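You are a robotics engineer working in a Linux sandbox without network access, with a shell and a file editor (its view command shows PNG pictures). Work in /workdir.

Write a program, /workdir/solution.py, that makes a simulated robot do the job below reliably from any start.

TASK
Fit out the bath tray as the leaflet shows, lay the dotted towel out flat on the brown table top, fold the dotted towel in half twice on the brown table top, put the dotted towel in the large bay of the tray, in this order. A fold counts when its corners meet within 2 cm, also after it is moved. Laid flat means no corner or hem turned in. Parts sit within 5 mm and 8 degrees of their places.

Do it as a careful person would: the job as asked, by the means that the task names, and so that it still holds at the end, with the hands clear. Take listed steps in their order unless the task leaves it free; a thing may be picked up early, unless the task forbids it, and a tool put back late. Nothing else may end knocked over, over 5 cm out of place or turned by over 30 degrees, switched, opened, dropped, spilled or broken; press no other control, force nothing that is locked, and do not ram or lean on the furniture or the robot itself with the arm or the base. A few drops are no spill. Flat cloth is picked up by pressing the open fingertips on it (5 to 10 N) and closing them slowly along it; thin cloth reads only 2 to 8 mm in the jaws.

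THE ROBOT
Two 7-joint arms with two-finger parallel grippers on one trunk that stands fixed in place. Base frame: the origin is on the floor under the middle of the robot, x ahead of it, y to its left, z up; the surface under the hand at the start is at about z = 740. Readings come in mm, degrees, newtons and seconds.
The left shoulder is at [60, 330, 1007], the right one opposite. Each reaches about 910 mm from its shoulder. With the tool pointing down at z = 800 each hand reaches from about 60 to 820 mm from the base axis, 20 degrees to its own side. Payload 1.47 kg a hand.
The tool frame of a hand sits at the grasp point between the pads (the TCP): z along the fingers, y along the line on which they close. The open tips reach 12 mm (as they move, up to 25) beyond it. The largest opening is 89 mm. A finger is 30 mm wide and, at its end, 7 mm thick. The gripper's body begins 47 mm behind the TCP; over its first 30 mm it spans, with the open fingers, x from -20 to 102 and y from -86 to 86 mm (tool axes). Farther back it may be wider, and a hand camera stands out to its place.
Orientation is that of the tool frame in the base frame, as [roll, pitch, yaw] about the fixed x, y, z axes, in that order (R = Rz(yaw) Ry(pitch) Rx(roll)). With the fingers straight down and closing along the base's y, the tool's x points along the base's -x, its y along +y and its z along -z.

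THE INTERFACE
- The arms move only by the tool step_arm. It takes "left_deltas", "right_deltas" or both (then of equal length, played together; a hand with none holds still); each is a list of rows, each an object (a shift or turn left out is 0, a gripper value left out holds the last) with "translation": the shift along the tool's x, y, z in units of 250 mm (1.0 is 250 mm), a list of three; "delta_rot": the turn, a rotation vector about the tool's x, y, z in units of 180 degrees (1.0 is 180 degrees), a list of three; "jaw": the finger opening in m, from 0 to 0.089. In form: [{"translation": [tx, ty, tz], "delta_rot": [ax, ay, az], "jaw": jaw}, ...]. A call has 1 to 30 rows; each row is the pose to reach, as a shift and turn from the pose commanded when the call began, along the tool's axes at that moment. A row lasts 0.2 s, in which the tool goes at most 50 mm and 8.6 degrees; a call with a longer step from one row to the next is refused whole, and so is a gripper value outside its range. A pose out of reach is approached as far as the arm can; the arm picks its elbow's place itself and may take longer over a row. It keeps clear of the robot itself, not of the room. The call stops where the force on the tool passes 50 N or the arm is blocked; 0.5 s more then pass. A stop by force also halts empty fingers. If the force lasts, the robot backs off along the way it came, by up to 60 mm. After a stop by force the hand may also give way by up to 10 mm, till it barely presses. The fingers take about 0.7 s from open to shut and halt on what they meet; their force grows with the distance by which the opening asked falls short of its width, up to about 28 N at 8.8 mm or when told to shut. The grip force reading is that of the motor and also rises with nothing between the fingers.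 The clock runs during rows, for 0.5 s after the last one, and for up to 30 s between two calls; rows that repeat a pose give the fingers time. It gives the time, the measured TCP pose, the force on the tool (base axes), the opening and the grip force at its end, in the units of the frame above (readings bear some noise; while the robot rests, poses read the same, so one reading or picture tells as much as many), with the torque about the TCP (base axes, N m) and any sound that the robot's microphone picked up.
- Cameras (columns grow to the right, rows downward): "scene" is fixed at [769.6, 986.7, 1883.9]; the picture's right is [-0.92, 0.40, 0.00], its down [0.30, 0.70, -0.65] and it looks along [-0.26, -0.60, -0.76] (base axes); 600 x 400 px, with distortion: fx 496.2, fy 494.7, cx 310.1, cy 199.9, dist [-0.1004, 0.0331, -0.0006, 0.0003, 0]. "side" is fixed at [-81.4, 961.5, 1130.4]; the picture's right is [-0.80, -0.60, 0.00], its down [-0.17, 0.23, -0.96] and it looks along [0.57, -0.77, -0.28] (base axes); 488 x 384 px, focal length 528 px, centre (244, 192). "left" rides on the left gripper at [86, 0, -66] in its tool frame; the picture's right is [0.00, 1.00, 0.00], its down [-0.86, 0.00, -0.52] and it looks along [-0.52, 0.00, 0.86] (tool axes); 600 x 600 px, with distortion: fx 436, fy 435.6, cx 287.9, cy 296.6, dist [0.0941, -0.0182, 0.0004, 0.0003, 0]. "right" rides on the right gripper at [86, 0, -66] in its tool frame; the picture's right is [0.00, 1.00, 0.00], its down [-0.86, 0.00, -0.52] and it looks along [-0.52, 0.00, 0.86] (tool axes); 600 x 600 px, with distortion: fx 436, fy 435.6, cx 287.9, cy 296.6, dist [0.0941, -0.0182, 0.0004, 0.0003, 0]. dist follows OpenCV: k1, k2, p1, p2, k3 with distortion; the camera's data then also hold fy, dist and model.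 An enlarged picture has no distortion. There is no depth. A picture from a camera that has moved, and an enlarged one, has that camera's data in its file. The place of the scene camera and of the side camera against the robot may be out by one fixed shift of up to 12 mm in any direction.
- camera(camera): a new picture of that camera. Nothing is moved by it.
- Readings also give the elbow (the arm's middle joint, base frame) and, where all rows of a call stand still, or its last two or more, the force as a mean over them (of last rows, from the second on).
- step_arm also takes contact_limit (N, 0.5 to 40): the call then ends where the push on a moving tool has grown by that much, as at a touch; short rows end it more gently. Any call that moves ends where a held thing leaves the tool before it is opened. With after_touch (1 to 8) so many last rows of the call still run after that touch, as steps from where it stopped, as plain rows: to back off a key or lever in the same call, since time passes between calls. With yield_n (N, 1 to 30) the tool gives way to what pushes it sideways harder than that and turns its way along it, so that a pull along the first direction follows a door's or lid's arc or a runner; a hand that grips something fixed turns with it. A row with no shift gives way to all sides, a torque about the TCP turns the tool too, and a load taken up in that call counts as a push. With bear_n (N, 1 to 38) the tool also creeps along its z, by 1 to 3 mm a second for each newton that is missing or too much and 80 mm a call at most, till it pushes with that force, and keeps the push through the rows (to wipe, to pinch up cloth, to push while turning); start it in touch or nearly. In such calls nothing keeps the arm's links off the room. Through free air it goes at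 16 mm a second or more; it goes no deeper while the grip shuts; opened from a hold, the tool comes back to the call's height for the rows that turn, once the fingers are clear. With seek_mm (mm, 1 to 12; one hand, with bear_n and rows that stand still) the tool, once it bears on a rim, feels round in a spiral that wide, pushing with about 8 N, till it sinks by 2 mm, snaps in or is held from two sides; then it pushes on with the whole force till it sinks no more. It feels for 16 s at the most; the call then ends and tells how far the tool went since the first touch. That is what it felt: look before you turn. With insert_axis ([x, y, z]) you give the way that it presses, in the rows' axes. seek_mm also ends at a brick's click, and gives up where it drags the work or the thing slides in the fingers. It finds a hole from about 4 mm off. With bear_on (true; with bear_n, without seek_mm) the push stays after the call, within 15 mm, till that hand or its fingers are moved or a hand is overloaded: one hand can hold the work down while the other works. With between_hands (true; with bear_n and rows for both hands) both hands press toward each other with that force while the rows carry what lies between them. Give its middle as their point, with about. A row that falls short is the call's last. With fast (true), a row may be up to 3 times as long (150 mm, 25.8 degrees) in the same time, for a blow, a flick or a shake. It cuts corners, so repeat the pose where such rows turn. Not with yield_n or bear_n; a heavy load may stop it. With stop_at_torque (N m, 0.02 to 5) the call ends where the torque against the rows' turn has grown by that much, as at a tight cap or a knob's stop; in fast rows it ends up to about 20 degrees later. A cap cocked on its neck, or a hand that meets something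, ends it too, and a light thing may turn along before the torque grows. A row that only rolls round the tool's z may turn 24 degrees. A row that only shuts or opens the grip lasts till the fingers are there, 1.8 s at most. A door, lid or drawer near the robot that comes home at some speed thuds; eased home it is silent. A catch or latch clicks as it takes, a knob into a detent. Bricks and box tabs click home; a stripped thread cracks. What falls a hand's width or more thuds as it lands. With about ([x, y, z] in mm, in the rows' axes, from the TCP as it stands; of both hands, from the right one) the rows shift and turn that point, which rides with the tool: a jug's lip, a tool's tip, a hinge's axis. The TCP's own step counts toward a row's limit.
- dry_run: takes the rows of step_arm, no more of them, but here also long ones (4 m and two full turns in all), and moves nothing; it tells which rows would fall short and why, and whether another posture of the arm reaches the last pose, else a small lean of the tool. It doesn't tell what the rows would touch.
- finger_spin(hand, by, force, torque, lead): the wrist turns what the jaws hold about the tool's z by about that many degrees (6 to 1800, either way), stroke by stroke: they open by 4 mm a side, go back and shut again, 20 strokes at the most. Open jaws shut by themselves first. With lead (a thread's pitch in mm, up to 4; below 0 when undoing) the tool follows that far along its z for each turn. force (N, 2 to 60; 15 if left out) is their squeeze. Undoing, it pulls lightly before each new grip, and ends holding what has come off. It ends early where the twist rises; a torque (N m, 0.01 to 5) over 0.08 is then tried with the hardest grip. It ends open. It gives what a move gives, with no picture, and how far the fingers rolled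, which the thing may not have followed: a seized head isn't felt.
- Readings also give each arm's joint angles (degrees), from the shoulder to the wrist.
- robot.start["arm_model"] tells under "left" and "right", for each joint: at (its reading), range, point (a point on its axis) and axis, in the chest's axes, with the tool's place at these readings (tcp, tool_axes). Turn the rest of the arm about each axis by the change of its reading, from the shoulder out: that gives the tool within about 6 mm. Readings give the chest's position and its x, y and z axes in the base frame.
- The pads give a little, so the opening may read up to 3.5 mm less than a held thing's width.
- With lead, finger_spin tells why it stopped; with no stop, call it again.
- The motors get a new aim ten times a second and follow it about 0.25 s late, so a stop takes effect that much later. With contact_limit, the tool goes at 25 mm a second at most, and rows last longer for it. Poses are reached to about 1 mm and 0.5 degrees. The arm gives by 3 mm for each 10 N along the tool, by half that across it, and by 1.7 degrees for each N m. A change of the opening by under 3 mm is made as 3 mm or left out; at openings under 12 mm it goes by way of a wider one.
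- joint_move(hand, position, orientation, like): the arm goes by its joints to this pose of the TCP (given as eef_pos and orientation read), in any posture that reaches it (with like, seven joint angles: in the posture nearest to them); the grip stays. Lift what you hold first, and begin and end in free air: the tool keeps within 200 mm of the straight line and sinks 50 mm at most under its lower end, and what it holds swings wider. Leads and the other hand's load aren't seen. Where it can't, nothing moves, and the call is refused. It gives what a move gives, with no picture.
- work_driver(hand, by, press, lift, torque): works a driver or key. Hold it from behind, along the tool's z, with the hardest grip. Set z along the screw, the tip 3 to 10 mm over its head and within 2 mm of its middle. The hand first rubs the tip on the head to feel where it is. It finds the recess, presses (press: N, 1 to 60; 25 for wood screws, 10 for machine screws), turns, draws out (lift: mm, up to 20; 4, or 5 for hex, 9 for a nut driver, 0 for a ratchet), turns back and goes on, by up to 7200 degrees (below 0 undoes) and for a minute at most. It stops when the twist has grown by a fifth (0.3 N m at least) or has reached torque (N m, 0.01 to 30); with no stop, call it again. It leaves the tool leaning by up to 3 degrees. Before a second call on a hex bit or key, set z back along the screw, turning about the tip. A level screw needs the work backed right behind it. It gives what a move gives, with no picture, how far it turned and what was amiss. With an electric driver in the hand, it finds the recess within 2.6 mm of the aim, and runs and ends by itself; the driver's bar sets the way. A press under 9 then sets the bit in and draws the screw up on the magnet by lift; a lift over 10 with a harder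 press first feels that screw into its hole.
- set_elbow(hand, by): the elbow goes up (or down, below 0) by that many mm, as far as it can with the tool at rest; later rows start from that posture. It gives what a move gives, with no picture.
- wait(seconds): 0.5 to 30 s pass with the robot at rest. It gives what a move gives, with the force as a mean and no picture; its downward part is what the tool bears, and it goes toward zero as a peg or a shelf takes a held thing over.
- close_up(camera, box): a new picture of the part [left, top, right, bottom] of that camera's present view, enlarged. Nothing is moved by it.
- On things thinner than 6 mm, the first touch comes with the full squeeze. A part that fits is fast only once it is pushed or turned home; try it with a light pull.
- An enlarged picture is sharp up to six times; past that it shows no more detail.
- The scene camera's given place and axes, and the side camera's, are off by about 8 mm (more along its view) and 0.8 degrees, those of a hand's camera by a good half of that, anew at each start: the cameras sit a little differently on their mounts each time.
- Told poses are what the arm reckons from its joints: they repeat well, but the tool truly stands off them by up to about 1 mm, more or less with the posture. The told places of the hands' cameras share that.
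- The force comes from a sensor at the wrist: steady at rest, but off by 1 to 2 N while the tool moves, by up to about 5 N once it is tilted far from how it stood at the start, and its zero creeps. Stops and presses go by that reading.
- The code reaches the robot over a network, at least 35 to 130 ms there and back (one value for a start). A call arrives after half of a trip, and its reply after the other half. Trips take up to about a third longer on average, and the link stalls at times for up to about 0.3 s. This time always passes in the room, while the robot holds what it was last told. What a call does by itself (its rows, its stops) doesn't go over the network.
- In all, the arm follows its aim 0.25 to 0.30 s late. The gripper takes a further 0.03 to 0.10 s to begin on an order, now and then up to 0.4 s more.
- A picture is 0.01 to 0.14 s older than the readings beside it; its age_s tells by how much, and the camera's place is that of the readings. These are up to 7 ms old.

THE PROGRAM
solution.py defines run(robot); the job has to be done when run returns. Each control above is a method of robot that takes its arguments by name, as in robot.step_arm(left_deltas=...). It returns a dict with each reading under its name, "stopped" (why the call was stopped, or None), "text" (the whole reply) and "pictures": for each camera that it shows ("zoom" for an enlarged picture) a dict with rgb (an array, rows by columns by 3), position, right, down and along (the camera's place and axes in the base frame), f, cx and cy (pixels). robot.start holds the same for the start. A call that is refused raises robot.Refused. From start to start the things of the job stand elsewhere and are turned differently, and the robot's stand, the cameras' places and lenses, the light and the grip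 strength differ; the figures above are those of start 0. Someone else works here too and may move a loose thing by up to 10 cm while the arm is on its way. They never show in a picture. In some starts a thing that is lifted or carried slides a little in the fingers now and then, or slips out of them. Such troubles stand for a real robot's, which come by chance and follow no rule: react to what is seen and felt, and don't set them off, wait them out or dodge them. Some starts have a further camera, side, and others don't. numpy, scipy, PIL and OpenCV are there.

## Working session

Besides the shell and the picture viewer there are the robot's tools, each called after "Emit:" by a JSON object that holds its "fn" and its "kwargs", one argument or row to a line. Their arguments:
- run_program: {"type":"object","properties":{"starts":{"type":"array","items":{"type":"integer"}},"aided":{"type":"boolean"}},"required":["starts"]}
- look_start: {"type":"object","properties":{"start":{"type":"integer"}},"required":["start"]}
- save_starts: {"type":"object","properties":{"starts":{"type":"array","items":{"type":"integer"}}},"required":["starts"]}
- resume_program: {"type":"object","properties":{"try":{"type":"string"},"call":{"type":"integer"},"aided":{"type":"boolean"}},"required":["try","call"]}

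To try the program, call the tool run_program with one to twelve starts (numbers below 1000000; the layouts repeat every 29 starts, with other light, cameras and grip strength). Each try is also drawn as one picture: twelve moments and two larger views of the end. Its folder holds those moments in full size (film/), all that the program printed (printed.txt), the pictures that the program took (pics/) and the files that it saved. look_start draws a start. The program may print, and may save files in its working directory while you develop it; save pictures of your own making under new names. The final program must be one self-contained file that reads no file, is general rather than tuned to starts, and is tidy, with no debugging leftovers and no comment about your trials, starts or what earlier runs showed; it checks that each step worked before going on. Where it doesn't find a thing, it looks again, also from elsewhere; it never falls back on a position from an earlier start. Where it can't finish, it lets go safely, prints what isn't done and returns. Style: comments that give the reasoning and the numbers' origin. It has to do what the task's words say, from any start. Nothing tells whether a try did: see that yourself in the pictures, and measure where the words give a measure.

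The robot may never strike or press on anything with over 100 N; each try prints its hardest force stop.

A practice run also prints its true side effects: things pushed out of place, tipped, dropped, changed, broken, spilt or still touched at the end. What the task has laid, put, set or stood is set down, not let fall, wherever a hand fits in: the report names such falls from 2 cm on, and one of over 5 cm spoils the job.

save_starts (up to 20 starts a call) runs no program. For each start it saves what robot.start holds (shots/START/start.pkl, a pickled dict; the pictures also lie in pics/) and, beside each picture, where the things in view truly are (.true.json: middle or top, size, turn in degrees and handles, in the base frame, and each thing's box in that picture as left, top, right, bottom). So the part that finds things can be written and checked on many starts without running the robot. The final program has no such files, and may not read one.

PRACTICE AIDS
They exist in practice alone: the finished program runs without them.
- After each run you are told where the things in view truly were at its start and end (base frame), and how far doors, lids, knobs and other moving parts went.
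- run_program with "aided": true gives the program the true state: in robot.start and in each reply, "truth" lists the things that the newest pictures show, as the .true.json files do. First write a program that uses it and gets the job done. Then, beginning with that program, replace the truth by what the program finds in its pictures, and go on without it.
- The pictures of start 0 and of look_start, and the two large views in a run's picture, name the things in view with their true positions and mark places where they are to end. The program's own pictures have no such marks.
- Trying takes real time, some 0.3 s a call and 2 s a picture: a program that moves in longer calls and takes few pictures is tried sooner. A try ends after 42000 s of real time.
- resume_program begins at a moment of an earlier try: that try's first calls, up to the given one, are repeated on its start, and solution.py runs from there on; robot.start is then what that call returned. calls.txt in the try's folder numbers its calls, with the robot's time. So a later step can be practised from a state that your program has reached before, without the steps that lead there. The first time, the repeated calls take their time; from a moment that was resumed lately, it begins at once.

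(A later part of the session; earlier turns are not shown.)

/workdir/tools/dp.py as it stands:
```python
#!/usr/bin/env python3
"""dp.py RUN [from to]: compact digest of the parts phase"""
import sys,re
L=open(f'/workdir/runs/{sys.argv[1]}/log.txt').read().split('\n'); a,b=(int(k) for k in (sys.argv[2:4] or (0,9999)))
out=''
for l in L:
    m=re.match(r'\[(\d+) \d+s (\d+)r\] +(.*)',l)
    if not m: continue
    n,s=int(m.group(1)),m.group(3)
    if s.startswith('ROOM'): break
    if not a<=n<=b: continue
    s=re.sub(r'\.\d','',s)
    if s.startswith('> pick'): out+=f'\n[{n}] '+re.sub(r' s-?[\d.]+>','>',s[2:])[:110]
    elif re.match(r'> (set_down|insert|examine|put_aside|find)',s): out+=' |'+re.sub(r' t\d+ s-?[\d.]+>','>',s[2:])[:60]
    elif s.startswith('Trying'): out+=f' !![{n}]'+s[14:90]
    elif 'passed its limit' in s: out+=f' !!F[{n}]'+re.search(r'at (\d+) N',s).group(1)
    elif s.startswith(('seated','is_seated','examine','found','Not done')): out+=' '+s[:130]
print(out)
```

```bash
cd /workdir && for s in 465 464; do echo == $s; awk '/> stow/{f=1} f&&/DONE/{print; exit} f' runs/060_start$s/log.txt | grep -v '  \. step' | cut -c1-330; done
```

```text
== 465
[330 708s 1582r] > stow
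[333 717s 1589r]   look left view72
[333 717s 1590r]   tops [<C- 388,-132 a48 s1.00 f1.0>,<C+ 383,62 a-42 s1.00 f0.2>,<C+ 547,42 a-155 s0.77 f0.1>]
[333 717s 1590r] TOP view72 area 0.257 [[392,69,741],[388,71,741],[389,74,744],[383,61,749]] open 0.27 top 761.0  frame [[390,-134],[384,72],[550,-130],[546,70]] sides [160,162,206,200] blunt [1,5,1,2] tips [<C- 388,-132 a48 s1.00 f1.0>,<pt 554,-130 a140 s0.20 f1.0>,<pt 548,72 a-137 s0.20 f1.0>,<pt 389,71 a-49 s0.13 f1.0>]
[333 717s 1590r]   askew 12.8 [-0.5,-9.8] 5.4 0.9
[333 717s 1590r] > swivel [467.5,-30.5] 91.5 747.6
[334 720s 1592r]   . set_e l0 [392.1,-15.3,979.8,180.0,20.9,0.2] F[-0.6,-0.1,0.1] w88.4 g0 q[13,-9,38,128,-14,47,60]
[338 732s 1606r]   . stopped: stopped in row 8 (right hand): the force on the tool changed by as much as was asked; the 
[340 738s 1637r] > stow
[343 745s 1643r]   look left view73
[343 745s 1644r]   tops [<C+ 562,85 a-131 s1.00 f0.3>,<C- 368,78 a-42 s1.00 f0.2>]
[343 745s 1644r] TOP view73 area 0.258 [[568,77,741],[570,80,742],[573,80,743],[560,85,750]] open 0.26 top 761.0  frame [[372,-84],[365,76],[569,-79],[573,84]] sides [198,208,159,163] blunt [2,1,2,6] tips [<pt 573,-81 a135 s0.20 f1.0>,<pt 371,-87 a50 s0.20 f1.0>,<pt 363,75 a-40 s0.19 f1.0>,<pt 572,78 a-142 s0.13 f1.0>]
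[346 752s 1649r]   look right view74
[346 752s 1650r]   confirm view74 <tray [524.8,-299.8,761.0] y-0.4 t0.0 s1.53> shift [0.7,0.1,0.0] true[526.0,-300.0,761.0] y0.0 t0
[346 752s 1650r]   recheck True <tray [524.1,-299.9,761.0] y-0.2 t0.0 s-1.00> true[526.0,-300.0,761.0] y0.0 t0
[346 752s 1650r] > take_by_faces [<pt 365,76 a-45 s1.00 f1.0>] [right:S[<pt 317,-4 a2 s1.00 f1.0>,-1] l45 b25] 747.6
[346 752s 1650r] > slide {right:<pt 409,-3 a2 s1.00 f1.0>} {right:[[-50.6,0.0]]} 747.6 0
[349 759s 1659r]   . stopped: stopped in row 6 (right hand): the force on the tool changed by as much as was asked; the 
[353 770s 1682r]   look right view75
[353 770s 1682r]   side [317.0,74.5] [0.0,-1.1] [[520,75,741],[522,79,742],[525,78,743],[511,84,750]]
[356 779s 1709r] > take
[356 779s 1709r] > withdraw {right:[-1.0,-0.0]}
[359 784s 1724r]   look right view76
[359 784s 1724r] PEEK let [[520,75,741],[522,79,742],[525,78,743],[508,84,750]] {}
[359 784s 1724r] > swivel [419.4,-0.6] -90 747.6
[364 798s 1756r] > stow
[367 804s 1761r]   look left view77
[367 804s 1761r]   tops [<C- 391,-102 a47 s1.00 f1.0>,<C+ 387,90 a-41 s1.00 f0.2>,<C- 552,87 a-131 s0.73 f0.2>]
[367 804s 1761r] TOP view77 area 0.257 [[397,102,741],[393,103,741],[393,106,743],[386,88,750]] open 0.26 top 760.0  frame [[393,-102],[388,106],[551,-100],[551,98]] sides [158,163,208,198] blunt [2,6,1,2] tips [<C- 391,-102 a47 s1.00 f1.0>,<pt 553,102 a-136 s0.20 f1.0>,<pt 553,-101 a137 s0.20 f1.0>,<pt 394,104 a-53 s0.13 f1.0>]
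[367 804s 1762r]   askew 19.0 [-1.4,-15.9] 5.7 2.6
[367 804s 1762r] > swivel [470.9,0.5] -89.3 747.6
[371 815s 1773r]   . stopped: stopped in row 8 (right hand): the force on the tool changed by as much as was asked; the 
[373 820s 1794r] > stow
[376 828s 1800r]   look left view78
[376 828s 1800r]   tops [<C- 571,-84 a134 s0.99 f1.0>,<C+ 379,-80 a47 s1.00 f0.3>,<C- 388,86 a-44 s0.82 f0.3>]
[376 828s 1800r] TOP view78 area 0.258 [[367,-69,741],[365,-73,741],[363,-72,743],[381,-80,750]] open 0.26 top 760.0  frame [[362,-78],[378,86],[570,-81],[577,78]] sides [208,199,165,158] blunt [7,2,2,0] tips [<C- 571,-84 a134 s0.99 f1.0>,<pt 372,88 a-46 s0.20 f1.0>,<pt 576,80 a-134 s0.19 f1.0>,<pt 363,-70 a32 s0.12 f1.0>]
[379 834s 1805r]   look right view79
[379 834s 1806r]   confirm view79 <tray [525.0,-299.4,761.0] y-0.3 t0.0 s1.49> shift [0.9,0.6,0.0] true[526.0,-300.0,761.0] y0.0 t0
[379 834s 1806r]   recheck True <tray [524.1,-299.9,761.0] y-0.2 t0.0 s-1.00> true[526.0,-300.0,761.0] y0.0 t0
[379 834s 1806r] > take_by_faces [<pt 362,86 a-45 s1.00 f1.0>] [right:S[<pt 317,4 a-2 s1.00 f1.0>,-1] l45 b25] 747.6
[379 834s 1806r] > slide {right:<pt 406,3 a-2 s1.00 f1.0>} {right:[[-47.8,0.0]]} 747.6 0
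[382 840s 1815r]   . stopped: stopped in row 6 (right hand): the force on the tool changed by as much as was asked; the 
[386 850s 1834r]   look right view80
[386 850s 1834r]   side [317.0,88.9] [0.0,2.6] [[325,-69,730],[320,-73,736],[318,-73,737],[333,-80,750]]
[389 859s 1863r] > take
[390 859s 1865r]   look right view81
[390 859s 1865r] PEEK held [[316,-67,745],[314,-69,746],[313,-70,747],[330,-79,756]] {right:[344,6,742]}
[394 876s 1969r] > inspect
[396 880s 1973r]   look right view82
[396 880s 1973r]   tops [<C- 424,-245 a-43 s1.00 f1.0>,<C+ 632,-248 a-137 s0.91 f1.0>,<C- 540,-239 a-110 s0.89 f0.5>,<C+ 573,-242 a-70 s0.72 f0.3>,<C+ 492,-240 a-66 s0.72 f0.3>,<C+ 623,-312 a-135 s0.99 f0.0>,<C- 611,-411 a136 s0.87 f0.0>,<C- 552,-313 a47 s0.73 f0.0>]
[396 880s 1974r] TOP view82 area 0.262 [[631,-262,747],[633,-253,747],[632,-249,747],[553,-312,751]] open 0.27 top 767.0  frame [[421,-406],[427,-246],[622,-412],[633,-252]] sides [201,206,160,160] blunt [0,1,2,2] tips [<C- 424,-245 a-43 s1.00 f1.0>,<C+ 632,-248 a-137 s0.91 f1.0>,<pt 625,-413 a132 s0.19 f1.0>,<pt 421,-406 a43 s0
[396 880s 1974r]   askew 7.4 [-0.7,4.3] 2.0 0.6
[396 880s 1974r] DONE hems True gap 101.1 xy 101.0
== 464
[333 729s 1689r] > stow
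[336 737s 1695r]   look left view72
[336 737s 1696r]   tops [<C- 335,-95 a50 s1.00 f1.0>,<C+ 333,103 a-46 s0.99 f0.1>,<C- 328,52 a-20 s0.71 f0.3>,<C- 413,73 a-71 s0.74 f0.0>,<C+ 434,27 a146 s0.72 f0.0>]
[336 737s 1696r] TOP view72 area 0.260 [[340,112,741],[336,108,751],[342,117,751],[335,103,750]] open 0.26 top 767.0  frame [[337,-93],[334,115],[499,-89],[496,112]] sides [163,163,207,200] blunt [1,7,1,1] tips [<C- 335,-95 a50 s1.00 f1.0>,<pt 497,114 a-132 s0.20 f1.0>,<pt 503,-88 a140 s0.20 f1.0>,<pt 341,117 a-55 s0.14 f1.0>]
[336 737s 1696r]   askew 14.4 [-0.2,-11.4] 6.7 2.1
[336 737s 1696r] > swivel [416.5,11.2] 90.9 747.6
[337 739s 1698r]   . set_e l0 [344.4,27.1,982.8,180.1,21.2,-0.1] F[0.7,0.0,-0.6] w88.8 g0 q[28,-22,24,140,-10,48,58]
[339 746s 1702r]   . joint l0 [353.8,638.5,1020.4,273.2,-0.1,0.4] F[0.6,0.1,-0.3] w88.8 g0 q[-51,-10,4,119,0,71,46]
[342 753s 1714r]   . stopped: stopped in row 8 (right hand): the force on the tool changed by as much as was asked; the 
[344 760s 1741r] > stow
[347 768s 1747r]   look left view73
[347 768s 1748r]   tops [<C- 313,126 a-40 s1.00 f1.0>,<C+ 509,137 a-131 s1.00 f0.2>,<C- 482,-7 a149 s0.80 f0.0>,<C+ 481,-29 a129 s0.74 f0.0>]
[347 768s 1748r] TOP view73 area 0.262 [[517,128,741],[514,133,749],[523,128,751],[508,137,746]] open 0.26 top 764.0  frame [[323,-37],[314,124],[521,-30],[524,137]] sides [198,210,161,167] blunt [1,1,1,9] tips [<C- 313,126 a-40 s1.00 f1.0>,<pt 322,-40 a49 s0.20 f1.0>,<pt 526,-30 a140 s0.20 f1.0>,<pt 525,127 a-147 s0.13 f1.0>]
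[348 771s 1749r]   . set_e l0 [347.9,49.5,982.7,180.1,20.8,-0.1] F[0.9,0.5,-0.5] w88.8 g0 q[50,-23,2,142,-20,50,63]
[350 778s 1754r]   . joint l0 [354.2,638.6,1020.0,270.8,-0.1,-0.0] F[0.2,0.2,0.0] w88.8 g0 q[-53,-10,6,119,1,71,44]
[352 780s 1757r]   look right view74
[352 780s 1757r]   confirm view74 <tray [477.2,-251.2,761.0] y0.1 t0.0 s1.43> shift [2.6,-1.5,-0.0] true[477.0,-251.0,761.0] y0.0 t0
[352 780s 1757r]   recheck True <tray [474.5,-249.7,761.0] y0.2 t0.0 s-1.00> true[477.0,-251.0,761.0] y0.0 t0
[352 780s 1757r] > take_by_faces [<pt 314,124 a-45 s1.00 f1.0>] [right:S[<pt 268,43 a3 s1.00 f1.0>,-1] l45 b25] 747.6
[352 780s 1757r] > slide {right:<pt 358,45 a3 s1.00 f1.0>} {right:[[-49.1,0.0]]} 747.6 0
[355 787s 1768r]   . stopped: stopped in row 6 (right hand): the force on the tool changed by as much as was asked; the 
[359 797s 1791r]   look right view75
[359 797s 1791r]   side [267.6,122.1] [0.0,-1.6] [[470,128,741],[467,133,749],[475,128,752],[460,137,746]]
[362 806s 1816r] > take
[362 806s 1816r] > withdraw {right:[-1.0,-0.0]}
[365 811s 1829r]   look right view76
[365 811s 1829r] PEEK let [[470,128,741],[467,133,750],[475,128,753],[457,138,745]] {}
[365 811s 1829r] > swivel [370.0,48.4] -90 747.6
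[368 819s 1841r]   . stopped: stopped in row 8 (right hand): the force on the tool changed by as much as was asked; the 
[370 826s 1869r] > stow
[373 833s 1876r]   look left view77
[373 833s 1876r]   tops [<C- 338,-58 a49 s0.99 f1.0>,<C+ 331,137 a-41 s1.00 f0.3>,<C- 476,109 a-124 s0.73 f0.0>,<C+ 416,150 a-98 s0.70 f0.0>]
[373 833s 1876r] TOP view77 area 0.264 [[344,153,741],[338,149,750],[342,156,753],[331,138,744]] open 0.27 top 766.0  frame [[341,-54],[331,158],[500,-51],[501,148]] sides [159,170,211,199] blunt [2,10,1,1] tips [<C- 338,-58 a49 s0.99 f1.0>,<pt 501,152 a-134 s0.20 f1.0>,<pt 504,-50 a139 s0.20 f1.0>,<pt 342,157 a-58 s0.12 f1.0>]
[373 833s 1876r]   askew 13.7 [8.8,-1.7] 9.7 6.4
[373 833s 1876r] > swivel [417.9,50.5] -88.8 747.6
[374 836s 1878r]   . set_e l0 [347.0,50.4,982.6,179.9,20.9,0.1] F[0.8,0.3,-0.6] w88.8 g0 q[28,-26,22,142,-9,48,54]
[376 842s 1882r]   . joint l0 [354.1,638.5,1019.7,270.6,0.2,0.0] F[0.6,0.3,-0.2] w88.8 g0 q[-54,-10,7,119,1,71,43]
[381 856s 1916r] > stow
[383 862s 1920r]   . joint r0 [378.6,-387.5,1022.0,-146.8,0.0,-0.2] F[0.1,-0.3,-0.7] w88.8 g0 q[5,-31,-12,136,-7,75,-37]
[385 867s 1924r]   look left view78
[385 867s 1925r]   tops [<C- 525,-34 a137 s0.98 f1.0>,<C+ 329,-34 a47 s1.00 f0.3>,<C+ 392,135 a-63 s0.71 f0.1>]
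[385 867s 1925r] TOP view78 area 0.265 [[315,-18,741],[318,-24,750],[312,-20,753],[330,-32,743]] open 0.27 top 767.0  frame [[308,-33],[325,137],[520,-31],[524,129]] sides [212,200,171,160] blunt [11,1,3,1] tips [<C- 525,-34 a137 s0.98 f1.0>,<pt 525,130 a-136 s0.20 f1.0>,<pt 321,137 a-44 s0.19 f1.0>,<pt 310,-22 a31 s0.12 f1.0>]
[386 869s 1926r]   . set_e l0 [347.6,51.3,982.5,180.0,21.0,0.0] F[0.9,-0.2,-0.6] w88.8 g0 q[23,-27,26,143,-5,47,51]
[388 876s 1931r]   . joint l0 [354.2,638.4,1019.7,270.4,-0.1,-0.0] F[1.1,0.1,0.0] w88.8 g0 q[-53,-10,6,119,1,71,43]
[390 878s 1933r]   look right view79
[390 878s 1934r]   confirm view79 <tray [477.0,-251.0,761.0] y0.2 t0.0 s1.51> shift [2.5,-1.3,-0.0] true[477.0,-251.0,761.0] y0.0 t0
[390 878s 1934r]   recheck True <tray [474.5,-249.7,761.0] y0.2 t0.0 s-1.00> true[477.0,-251.0,761.0] y0.0 t0
[390 878s 1934r] > take_by_faces [<pt 308,137 a-45 s1.00 f1.0>] [right:S[<pt 268,52 a-1 s1.00 f1.0>,-1] l45 b25] 747.6
[390 878s 1934r] > slide {right:<pt 352,52 a-1 s1.00 f1.0>} {right:[[-43.7,0.0]]} 747.6 0
[393 886s 1944r]   . stopped: stopped in row 6 (right hand): the force on the tool changed by as much as was asked; the 
[397 896s 1962r]   look right view80
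[397 896s 1962r]   side [267.6,137.1] [0.0,-0.2] [[274,-18,733],[275,-24,748],[268,-21,750],[288,-34,741]]
[400 905s 1988r] > take
[401 905s 1990r]   look right view81
[401 905s 1990r] PEEK held [[270,-17,746],[274,-24,750],[267,-23,754],[283,-34,748]] {right:[293,52,741]}
[405 922s 2082r] > inspect
[407 927s 2086r]   look right view82
[407 927s 2086r]   tops [<C- 365,-199 a-42 s0.74 f1.0>,<C+ 558,-192 a-131 s0.99 f0.5>,<C- 535,-188 a-108 s0.88 f0.4>,<C+ 460,-192 a-64 s0.79 f0.3>,<C- 508,-190 a-108 s0.76 f0.3>,<C- 425,-194 a-108 s0.75 f0.3>,<C- 480,-191 a-108 s0.70 f0.3>,<C+ 522,-329 a41 s0.87 f0.0>,<C+ 472,-367 a118 s0.71 f0.1>,<C+ 578,-241 a-138 s0.78 f0.0>,
[407 927s 2086r] TOP view82 area 0.269 [[580,-218,747],[578,-211,754],[580,-207,758],[560,-192,749]] open 0.28 top 776.0  frame [[369,-360],[371,-201],[567,-368],[581,-192]] sides [199,210,159,177] blunt [1,3,1,15] tips [<C- 365,-199 a-42 s0.74 f1.0>,<pt 367,-360 a41 s0.18 f1.0>,<pt 569,-369 a132 s0.18 f1.0>,<pt 580,-208 a-149 s
[407 927s 2086r]   askew 50.9 [-1.3,-15.4] 15.1 25.4
[407 927s 2086r] REFOLD may_refold
[407 927s 2086r] NOTDONE hems True gap 32.9 xy 32.8
```

```bash
cd /workdir && cat tools/cc2.py tools/mv.py; python3 tools/dp.py 060 | cut -c1-400
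```

```text
#!/usr/bin/env python3
"""cc2.py cols R run:view ...  raw crops round the mean of the true corners (or corner k with run:view:k)"""
exec(open('/workdir/tools/vload.py').read())
ims=[]; R=float(sys.argv[2])
for a in sys.argv[3:]:
    r,n,*k=a.split(':'); r=r if '_' in r else os.environ.get('RUN','057')+'_start'+r
    v=view_of(r,int(n)); c=np.array(v.raw['dotted towel']['own_corners'],float); m=c[int(k[0])] if k else c.mean(0)
    p=v.project(m); h=R/v.pixel_size(m); s=200/h
    im=cv2.warpAffine(v.rgb.astype(np.uint8),np.array([[s,0,200-s*p[0]],[0,s,200-s*p[1]]]),(400,400),flags=cv2.INTER_CUBIC)
    for j,q in enumerate((v.project(c)-p)*s+200):
        if abs(q).max()<2000: cv2.circle(im,tuple(int(x) for x in q),4,[(255,0,0),(0,200,0),(255,0,255),(255,160,0)][j],-1)
    cv2.putText(im,a+' '+str((c[:,2]-740).astype(int).tolist()).replace(' ',''),(5,22),0,.7,(0,255,0),2); ims.append(im)
tile(ims,int(sys.argv[1]),'/tmp/v/a.png')
#!/usr/bin/env python3
"""mv.py cols w run:view ...  raw views from several runs, with true corners marked"""
exec(open('/workdir/tools/vload.py').read())
ims=[]
for a in sys.argv[3:]:
    r,n=a.split(':'); r=r if '_' in r else os.environ.get('RUN','047')+'_start'+r
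    v=view_of(r,int(n)); im=v.rgb.astype(np.uint8).copy()
    t=v.raw.get('dotted towel')
    if t and not os.environ.get('NOMARK'):
        for k,p in enumerate(v.project(np.array(t['own_corners'],float))):
            if abs(p).max()<2000: cv2.circle(im,tuple(int(x) for x in p),7,[(255,0,0),(0,200,0),(255,0,255),(255,160,0)][k],2)
    cv2.putText(im,a,(5,22),0,.8,(0,255,0),2); ims.append(im)
tile(ims,int(sys.argv[1]),'/tmp/v/a.png',int(sys.argv[2]))Traceback (most recent call last):
  File "/workdir/tools/dp.py", line 4, in <module>
    L=open(f'/workdir/runs/{sys.argv[1]}/log.txt').read().split('\n'); a,b=(int(k) for k in (sys.argv[2:4] or (0,9999)))
      ~~~~^^^^^^^^^^^^^^^^^^^^^^^^^^^^^^^^^^^^^^^^
FileNotFoundError: [Errno 2] No such file or directory: '/workdir/runs/060/log.txt'
```

```bash
cd /workdir && RUN=060 python3 tools/cc2.py 4 170 465:72 465:75 465:76 465:82 464:72 464:75 464:76 464:82; grep -n "DONE\|FITTED\|SEATED\|Trying\|stopped: [^s]" runs/060_start472/log.txt | cut -c1-260
```

```text
108:[36 110s 336r] Trying again: the fingers met something on their way to the bottle stand.
209:[80 219s 462r] SEATED <bottle stand [622.5,-192.0,771.0] y-0.0 t0.0 s-1.00> true[623.0,-190.0,771.0] y179.0 t0
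240:[96 246s 494r] SEATED <green bottle [574.1,-191.9,791.0] y-0.0 t0.0 s-1.00> true[575.0,-189.0,791.0] y77.0 t0
294:[126 303s 554r] SEATED <white bottle [622.5,-192.0,791.0] y-0.0 t0.0 s-1.00> true[623.0,-189.0,791.0] y88.0 t0
348:[156 363s 615r] SEATED <orange bottle [670.9,-192.0,791.0] y-0.0 t0.0 s-1.00> true[672.0,-190.0,791.0] y99.0 t0
366:[166 385s 638r] Trying again: the move was stopped: stopped in row 5 (left hand): the held thing left the tool; the commanded pose is now the measured one.
469:[198 474s 771r] Trying again: the move was stopped: stopped in row 4 (left hand): the held thing left the tool; the commanded pose is now the measured one.
606:[264 612s 927r] SEATED <soap dish [497.0,-191.9,771.0] y-0.0 t0.0 s-1.00> true[498.0,-186.0,771.0] y179.0 t0
674:[298 691s 1020r] NOT SEATED <soap [497.0,-191.9,801.0] y-0.0 t0.0 s-1.00> true[499.0,-192.0,809.0] y180.0 t0
685:[302 697s 1028r] NOT SEATED <soap [497.0,-191.9,801.0] y-0.0 t0.0 s-1.00> true[499.0,-192.0,809.0] y180.0 t0
723:[335 766s 1104r] Trying again: the soap was not found.
757:[363 822s 1161r] Trying again: the soap was not found.
791:[391 879s 1220r] Trying again: the soap was not found.
826:[420 938s 1280r] Trying again: the soap was not found.
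860:[448 996s 1340r] Trying again: the soap was not found.
894:[476 1055s 1399r] Trying again: the soap was not found.
929:[505 1114s 1459r] Trying again: the soap was not found.
965:[535 1171s 1518r] Trying again: the soap was not found.
999:[563 1228s 1578r] Trying again: the soap was not found.
1033:[591 1286s 1641r] Trying again: the soap was not found.
1035:[591 1286s 1641r] FITTED
1095:[628 1361s 1919r] Trying again: the move was stopped: stopped in row 13 (left hand): the held thing left the tool; the commanded pose is now the measured one.
```

View /tmp/v/a.png

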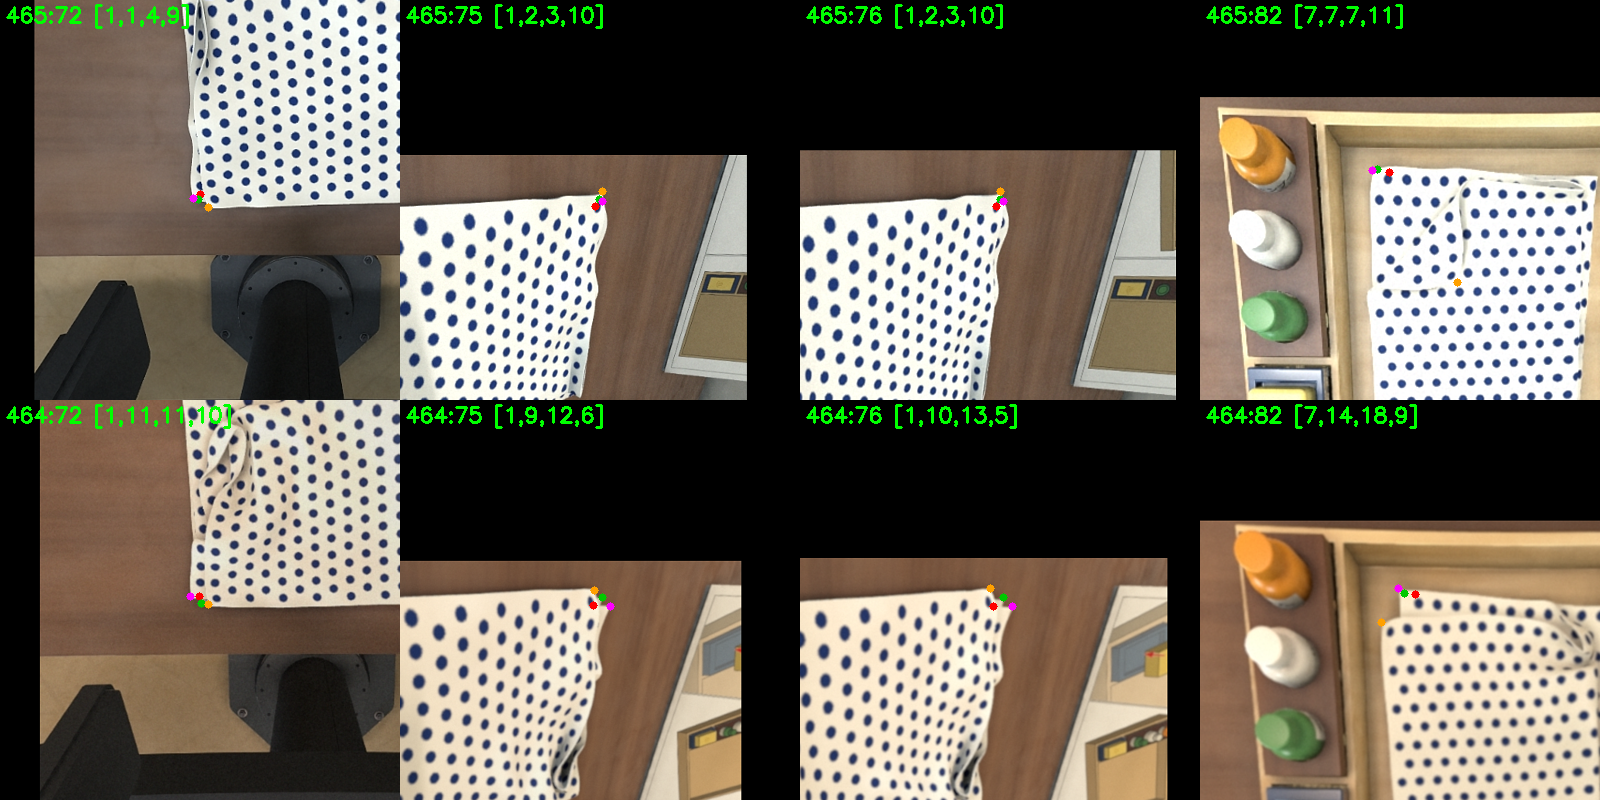

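```bash
cd /workdir && sed -n 470,724p runs/060_start472/log.txt | grep -v "  \. \(step\|joint\|set_e\)\|load off" | cut -c1-250 | head -120
```

```text
[198 474s 771r] > recover
[204 482s 777r]   look right view50
[204 482s 778r]   confirm view50 <tray [572.8,-301.4,761.0] y-1.7 t0.0 s1.30> shift [-2.5,-1.4,-0.0] true[573.0,-296.0,761.0] y-2.0 t0
[204 482s 778r]   recheck True <tray [575.4,-299.9,761.0] y-0.0 t0.0 s-1.00> true[573.0,-296.0,761.0] y-2.0 t0
[204 482s 778r] > examine soap dish [498.3,272.4,869.9]
[207 487s 783r]   look left view51
[209 490s 786r]   look left view52
[211 493s 789r]   look left view53
[211 493s 793r]   confirm view51 <soap dish [510.7,343.3,766.0] y-93.2 t90.0 s0.58> shift [0.4,0.4,0.0] true[513.0,345.0,765.0] y267.0 t180
[211 493s 793r]   confirm view52 <soap dish [513.8,345.0,766.0] y-92.9 t90.0 s0.49> shift [3.4,2.1,0.0] true[513.0,345.0,765.0] y267.0 t180
[211 493s 793r]   confirm view53 <soap dish [514.0,344.9,766.0] y-93.1 t90.0 s0.46> shift [3.6,2.0,-0.0] true[513.0,345.0,765.0] y267.0 t180
[211 493s 794r]   confirm view51 <soap dish [512.5,344.6,765.0] y87.4 t180.0 s0.88> shift [0.0,0.0,0.0] true[513.0,345.0,765.0] y267.0 t180
[211 493s 795r]   confirm view52 <soap dish [513.3,345.5,765.0] y87.1 t180.0 s0.86> shift [0.8,0.9,0.0] true[513.0,345.0,765.0] y267.0 t180
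[211 493s 795r]   confirm view53 <soap dish [513.2,345.6,765.0] y85.9 t180.0 s1.01> shift [0.8,1.0,0.0] true[513.0,345.0,765.0] y267.0 t180
[211 493s 796r]   confirm view51 <soap dish [529.8,345.2,765.0] y79.7 t0.0 s-0.01> shift [-1.5,1.5,0.0] true[513.0,345.0,765.0] y267.0 t180
[211 493s 796r]   confirm view52 <soap dish [528.9,344.7,765.0] y84.2 t0.0 s0.07> shift [-2.5,1.0,-0.0] true[513.0,345.0,765.0] y267.0 t180
[211 493s 797r]   confirm view53 <soap dish [531.3,343.7,765.0] y83.8 t0.0 s0.60> shift [-0.1,0.1,0.0] true[513.0,345.0,765.0] y267.0 t180
[211 493s 799r]   confirm view51 <soap dish [540.9,328.4,783.5] y110.3 t90.0 s-0.14> shift [-2.2,2.2,-0.0] true[513.0,345.0,765.0] y267.0 t180
[211 493s 799r]   confirm view52 <soap dish [544.6,323.7,783.5] y96.7 t90.0 s-0.23> shift [1.6,-2.4,-0.0] true[513.0,345.0,765.0] y267.0 t180
[211 493s 799r]   confirm view53 <soap dish [543.5,326.0,783.5] y98.9 t90.0 s0.48> shift [0.5,-0.1,-0.0] true[513.0,345.0,765.0] y267.0 t180
[211 493s 802r]   confirm view51 <soap dish [510.8,343.4,766.0] y87.4 t90.0 s0.40> shift [-3.4,-1.8,-0.0] true[513.0,345.0,765.0] y267.0 t180
[211 493s 802r]   confirm view52 <soap dish [513.7,344.9,766.0] y87.0 t90.0 s0.73> shift [-0.6,-0.2,0.0] true[513.0,345.0,765.0] y267.0 t180
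[211 493s 802r]   confirm view53 <soap dish [514.4,345.1,766.0] y86.3 t90.0 s0.72> shift [0.2,-0.1,0.0] true[513.0,345.0,765.0] y267.0 t180
[211 493s 804r]   confirm view51 <soap dish [512.5,344.6,765.0] y87.5 t180.0 s0.88> shift [-0.8,-1.0,0.0] true[513.0,345.0,765.0] y267.0 t180
[211 493s 804r]   confirm view52 <soap dish [513.3,345.6,765.0] y87.1 t180.0 s0.86> shift [0.0,-0.0,0.0] true[513.0,345.0,765.0] y267.0 t180
[211 493s 804r]   confirm view53 <soap dish [513.1,345.7,765.0] y86.0 t180.0 s1.01> shift [-0.1,0.1,0.0] true[513.0,345.0,765.0] y267.0 t180
[211 493s 804r]   examined soap dish <soap dish [513.2,345.6,765.0] y86.0 t180.0 s0.92> true[513.0,345.0,765.0] y267.0 t180
[211 493s 804r] > plan_tipping <soap dish [513.2,345.6,765.0] y86.0 t180.0 s0.92>
[211 493s 804r] > pick left <soap dish [513.2,345.6,765.0] y86.0 t180.0 s0.92> [516.4,390.3,791.4,86.0,-3.2,-44.9]
[213 512s 817r]   look left view54
[213 512s 818r]   recheck True <soap dish [513.0,346.9,765.0] y87.7 t180.0 s0.76> true[513.0,345.0,765.0] y267.0 t180
[217 518s 822r]   look left view55
[217 518s 823r]   recheck True <soap dish [512.7,346.4,765.0] y87.6 t180.0 s0.88> true[513.0,345.0,765.0] y267.0 t180
[219 521s 826r] > set_down left <soap dish [500.8,255.0,783.5] y-88.1 t90.0 s-1.00>
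[221 528s 834r]   . stopped: stopped in row 14 (left hand): the force on the tool changed by as much as was asked; the 
[221 528s 834r]   lowered to 4.0
[223 530s 836r] > plan_tipping <soap dish [500.8,255.0,783.5] y-88.1 t90.0 s-1.00>
[223 530s 836r] > pick left <soap dish [500.8,255.0,783.5] y-88.1 t90.0 s-1.00> [502.7,281.3,828.4,86.0,-3.2,-44.9]
[225 534s 839r]   look left view56
[225 534s 840r]   recheck True <soap dish [499.3,255.2,783.5] y33.3 t90.0 s0.94> true[499.0,255.0,783.0] y266.0 t90
[229 540s 845r]   look left view57
[229 540s 845r]   recheck True <soap dish [498.4,255.5,783.5] y-37.9 t90.0 s0.98> true[499.0,255.0,783.0] y266.0 t90
[231 543s 849r] > set_down left <soap dish [500.8,255.0,765.0] y-124.0 t0.0 s-1.00>
[233 551s 861r]   . stopped: stopped in row 13 (left hand): the force on the tool changed by as much as was asked; the 
[233 551s 861r]   lowered to 2.8
[235 553s 864r] > pick left <soap dish [500.8,255.0,765.0] y-124.0 t0.0 s-1.00> [500.8,255.0,781.3,56.0,-0.0,-0.0]
[237 556s 866r]   look left view58
[237 556s 866r]   recheck True <soap dish [500.8,255.1,765.0] y-124.1 t0.0 s1.20> true[501.0,255.0,765.0] y236.0 t0
[241 560s 871r]   look left view59
[241 560s 871r]   recheck True <soap dish [501.1,254.5,765.0] y-123.8 t0.0 s1.26> true[501.0,255.0,765.0] y236.0 t0
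[243 563s 874r] > set_down left <soap dish [485.8,-75.0,765.0] y0.0 t0.0 s-1.00>
[245 572s 886r]   . stopped: stopped in row 14 (left hand): the force on the tool changed by as much as was asked; the 
[245 572s 886r]   lowered to 2.2
[247 575s 888r] > pick right <soap dish [485.8,-75.0,765.0] y0.0 t0.0 s-1.00> [485.8,-75.0,789.3,-180.0,0.0,0.0]
[250 582s 894r]   look right view60
[250 582s 895r]   recheck True <soap dish [485.8,-74.5,765.0] y0.3 t0.0 s1.13> true[486.0,-75.0,765.0] y0.0 t0
[254 588s 899r]   look right view61
[254 588s 899r]   recheck True <soap dish [486.2,-74.9,765.0] y-0.4 t0.0 s1.20> true[486.0,-75.0,765.0] y0.0 t0
[256 591s 903r] > insert <soap dish [497.0,-191.9,771.0] y180.0 t0.0 s-1.00> tray
[258 597s 911r]   look right view62
[258 597s 911r]   confirm view62 <tray [573.1,-296.3,761.0] y-1.9 t0.0 s0.94> shift [-2.3,3.7,0.0] true[573.0,-296.0,761.0] y-2.0 t0
[260 604s 919r]   lowered to 0.5
[264 612s 926r]   look right view63
[264 612s 926r]   confirm view63 <tray [573.0,-301.1,761.0] y-1.7 t0.0 s1.52> shift [-2.3,-1.1,-0.0] true[573.0,-296.0,761.0] y-2.0 t0
[264 612s 926r]   recheck True <tray [575.4,-299.9,761.0] y-0.0 t0.0 s-1.00> true[573.0,-296.0,761.0] y-2.0 t0
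[264 612s 927r]   confirm view63 <soap dish [498.9,-185.6,771.0] y-1.2 t0.0 s0.88> shift [1.9,6.3,0.0] true[498.0,-186.0,771.0] y179.0 t0
[264 612s 927r] SEATED <soap dish [497.0,-191.9,771.0] y-0.0 t0.0 s-1.00> true[498.0,-186.0,771.0] y179.0 t0
[264 612s 929r] > pick left <soap [810.4,355.3,753.0] y-23.3 t0.0 s-1.00> [806.9,356.7,769.7,156.7,11.0,-4.8]
[267 622s 937r]   look left view64
[267 622s 937r]   recheck True <soap [810.1,354.3,753.0] y-22.8 t0.0 s1.28> true[810.0,355.0,753.0] y157.0 t0
[271 626s 941r]   look left view65
[271 626s 941r]   recheck True <soap [810.4,354.7,753.0] y-22.7 t0.0 s0.60> true[810.0,355.0,753.0] y157.0 t0
[273 630s 944r] > set_down left <soap [485.8,-75.0,753.0] y0.0 t0.0 s-1.00>
[275 642s 959r]   . stopped: stopped in row 14 (left hand): the force on the tool changed by as much as was asked; the 
[275 642s 959r]   lowered to 2.0
[277 644s 961r] > pick right <soap [485.8,-75.0,753.0] y0.0 t0.0 s-1.00> [485.8,-75.0,769.1,-180.0,0.0,0.0]
[280 652s 967r]   look right view66
[280 652s 968r]   recheck True <soap [487.2,-75.5,753.0] y0.3 t0.0 s0.71> true[487.0,-75.0,753.0] y180.0 t0
[284 657s 972r]   look right view67
[284 657s 972r]   recheck True <soap [486.6,-75.5,753.0] y0.1 t0.0 s0.40> true[487.0,-75.0,753.0] y180.0 t0
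[286 659s 975r] > insert <soap [497.0,-191.9,801.0] y-0.0 t0.0 s-1.00> soap dish
[288 662s 978r]   look right view68
[288 662s 978r]   confirm view68 <soap dish [498.5,-191.6,771.0] y-0.4 t0.0 s1.21> shift [1.4,0.3,0.0] true[498.0,-186.0,771.0] y179.0 t0
[290 666s 983r]   . stopped: stopped in row 12 (right hand): the force on the tool changed by as much as was asked; the
[290 666s 983r]   lowered to 3.7
[291 683s 1011r]   seek: right_elbow: [160.8, -298.9, 1284.9] right joints allow a turn about the tool's z of: [160.0, -200.0] the right tool went since the first touch: [1.5, 0.4, -0.1] chest position: [0.1, 0.2, 1007.0] chest axes: [[1.0, 0.0, 0.0]
[292 684s 1013r]   . stopped: stopped in row 1 (right hand): the force on the tool changed by as much as was asked; the 
[292 684s 1013r]   lowered to 3.7
[296 688s 1016r]   look right view69
[296 688s 1017r]   confirm view69 <tray [575.9,-297.9,761.0] y-1.8 t0.0 s1.54> shift [0.6,2.1,-0.0] true[575.0,-298.0,761.0] y-2.0 t0
[296 688s 1017r]   recheck True <tray [575.4,-299.9,761.0] y-0.0 t0.0 s-1.00> true[575.0,-298.0,761.0] y-2.0 t0
[296 688s 1017r]   confirm view69 <soap [491.6,-189.2,801.0] y-1.1 t0.0 s1.09> shift [-5.4,2.7,0.0] true[499.0,-192.0,809.0] y180.0 t0
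[298 691s 1020r]   look right view70
[298 691s 1020r]   confirm view70 <tray [575.4,-297.6,761.0] y-1.8 t0.0 s1.28> shift [0.1,2.3,0.0] true[575.0,-298.0,761.0] y-2.0 t0
[298 691s 1020r]   recheck True <tray [575.4,-299.9,761.0] y-0.0 t0.0 s-1.00> true[575.0,-298.0,761.0] y-2.0 t0
[298 691s 1020r]   confirm view70 <soap [494.1,-185.3,801.0] y-1.0 t0.0 s1.00> shift [-2.9,6.6,0.0] true[499.0,-192.0,809.0] y180.0 t0
[298 691s 1020r] NOT SEATED <soap [497.0,-191.9,801.0] y-0.0 t0.0 s-1.00> true[499.0,-192.0,809.0] y180.0 t0
[300 694s 1023r]   look right view71
[300 694s 1024r]   confirm view71 <tray [575.3,-298.0,761.0] y-1.7 t0.0 s1.58> shift [-0.0,2.0,-0.0] true[575.0,-298.0,761.0] y-2.0 t0
[300 694s 1024r]   recheck True <tray [575.4,-299.9,761.0] y-0.0 t0.0 s-1.00> true[575.0,-298.0,761.0] y-2.0 t0
[300 694s 1024r]   confirm view71 <soap [490.9,-189.4,801.0] y-1.0 t0.0 s1.09> shift [-6.1,2.5,0.0] true[499.0,-192.0,809.0] y180.0 t0
[302 697s 1027r]   look right view72
[302 697s 1027r]   confirm view72 <tray [575.4,-297.7,761.0] y-1.8 t0.0 s1.29> shift [-0.0,2.2,0.0] true[575.0,-298.0,761.0] y-2.0 t0
[302 697s 1027r]   recheck True <tray [575.4,-299.9,761.0] y-0.0 t0.0 s-1.00> true[575.0,-298.0,761.0] y-2.0 t0
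[302 697s 1028r]   confirm view72 <soap [494.1,-185.5,801.0] y-0.2 t0.0 s0.99> shift [-2.9,6.4,0.0] true[499.0,-192.0,809.0] y180.0 t0
[302 697s 1028r] NOT SEATED <soap [497.0,-191.9,801.0] y-0.0 t0.0 s-1.00> true[499.0,-192.0,809.0] y180.0 t0
[302 697s 1028r] > examine soap [497.0,-191.9,801.0]
[304 704s 1033r]   look right view73
[306 707s 1036r]   look right view74
[308 710s 1039r]   look right view75
[308 710s 1047r]   examined soap None true[499.0,-192.0,809.0] y180.0 t0
[310 720s 1055r]   look right view76
[312 723s 1057r]   look right view77
[315 730s 1063r]   look left view78
[317 732s 1065r]   look left view79
[319 735s 1068r]   look left view80
[321 737s 1070r]   look left view81
[321 737s 1075r]   matches soap [] true[499.0,-192.0,809.0] y180.0 t0
[325 750s 1084r]   look right view82
[327 753s 1087r]   look right view83
```

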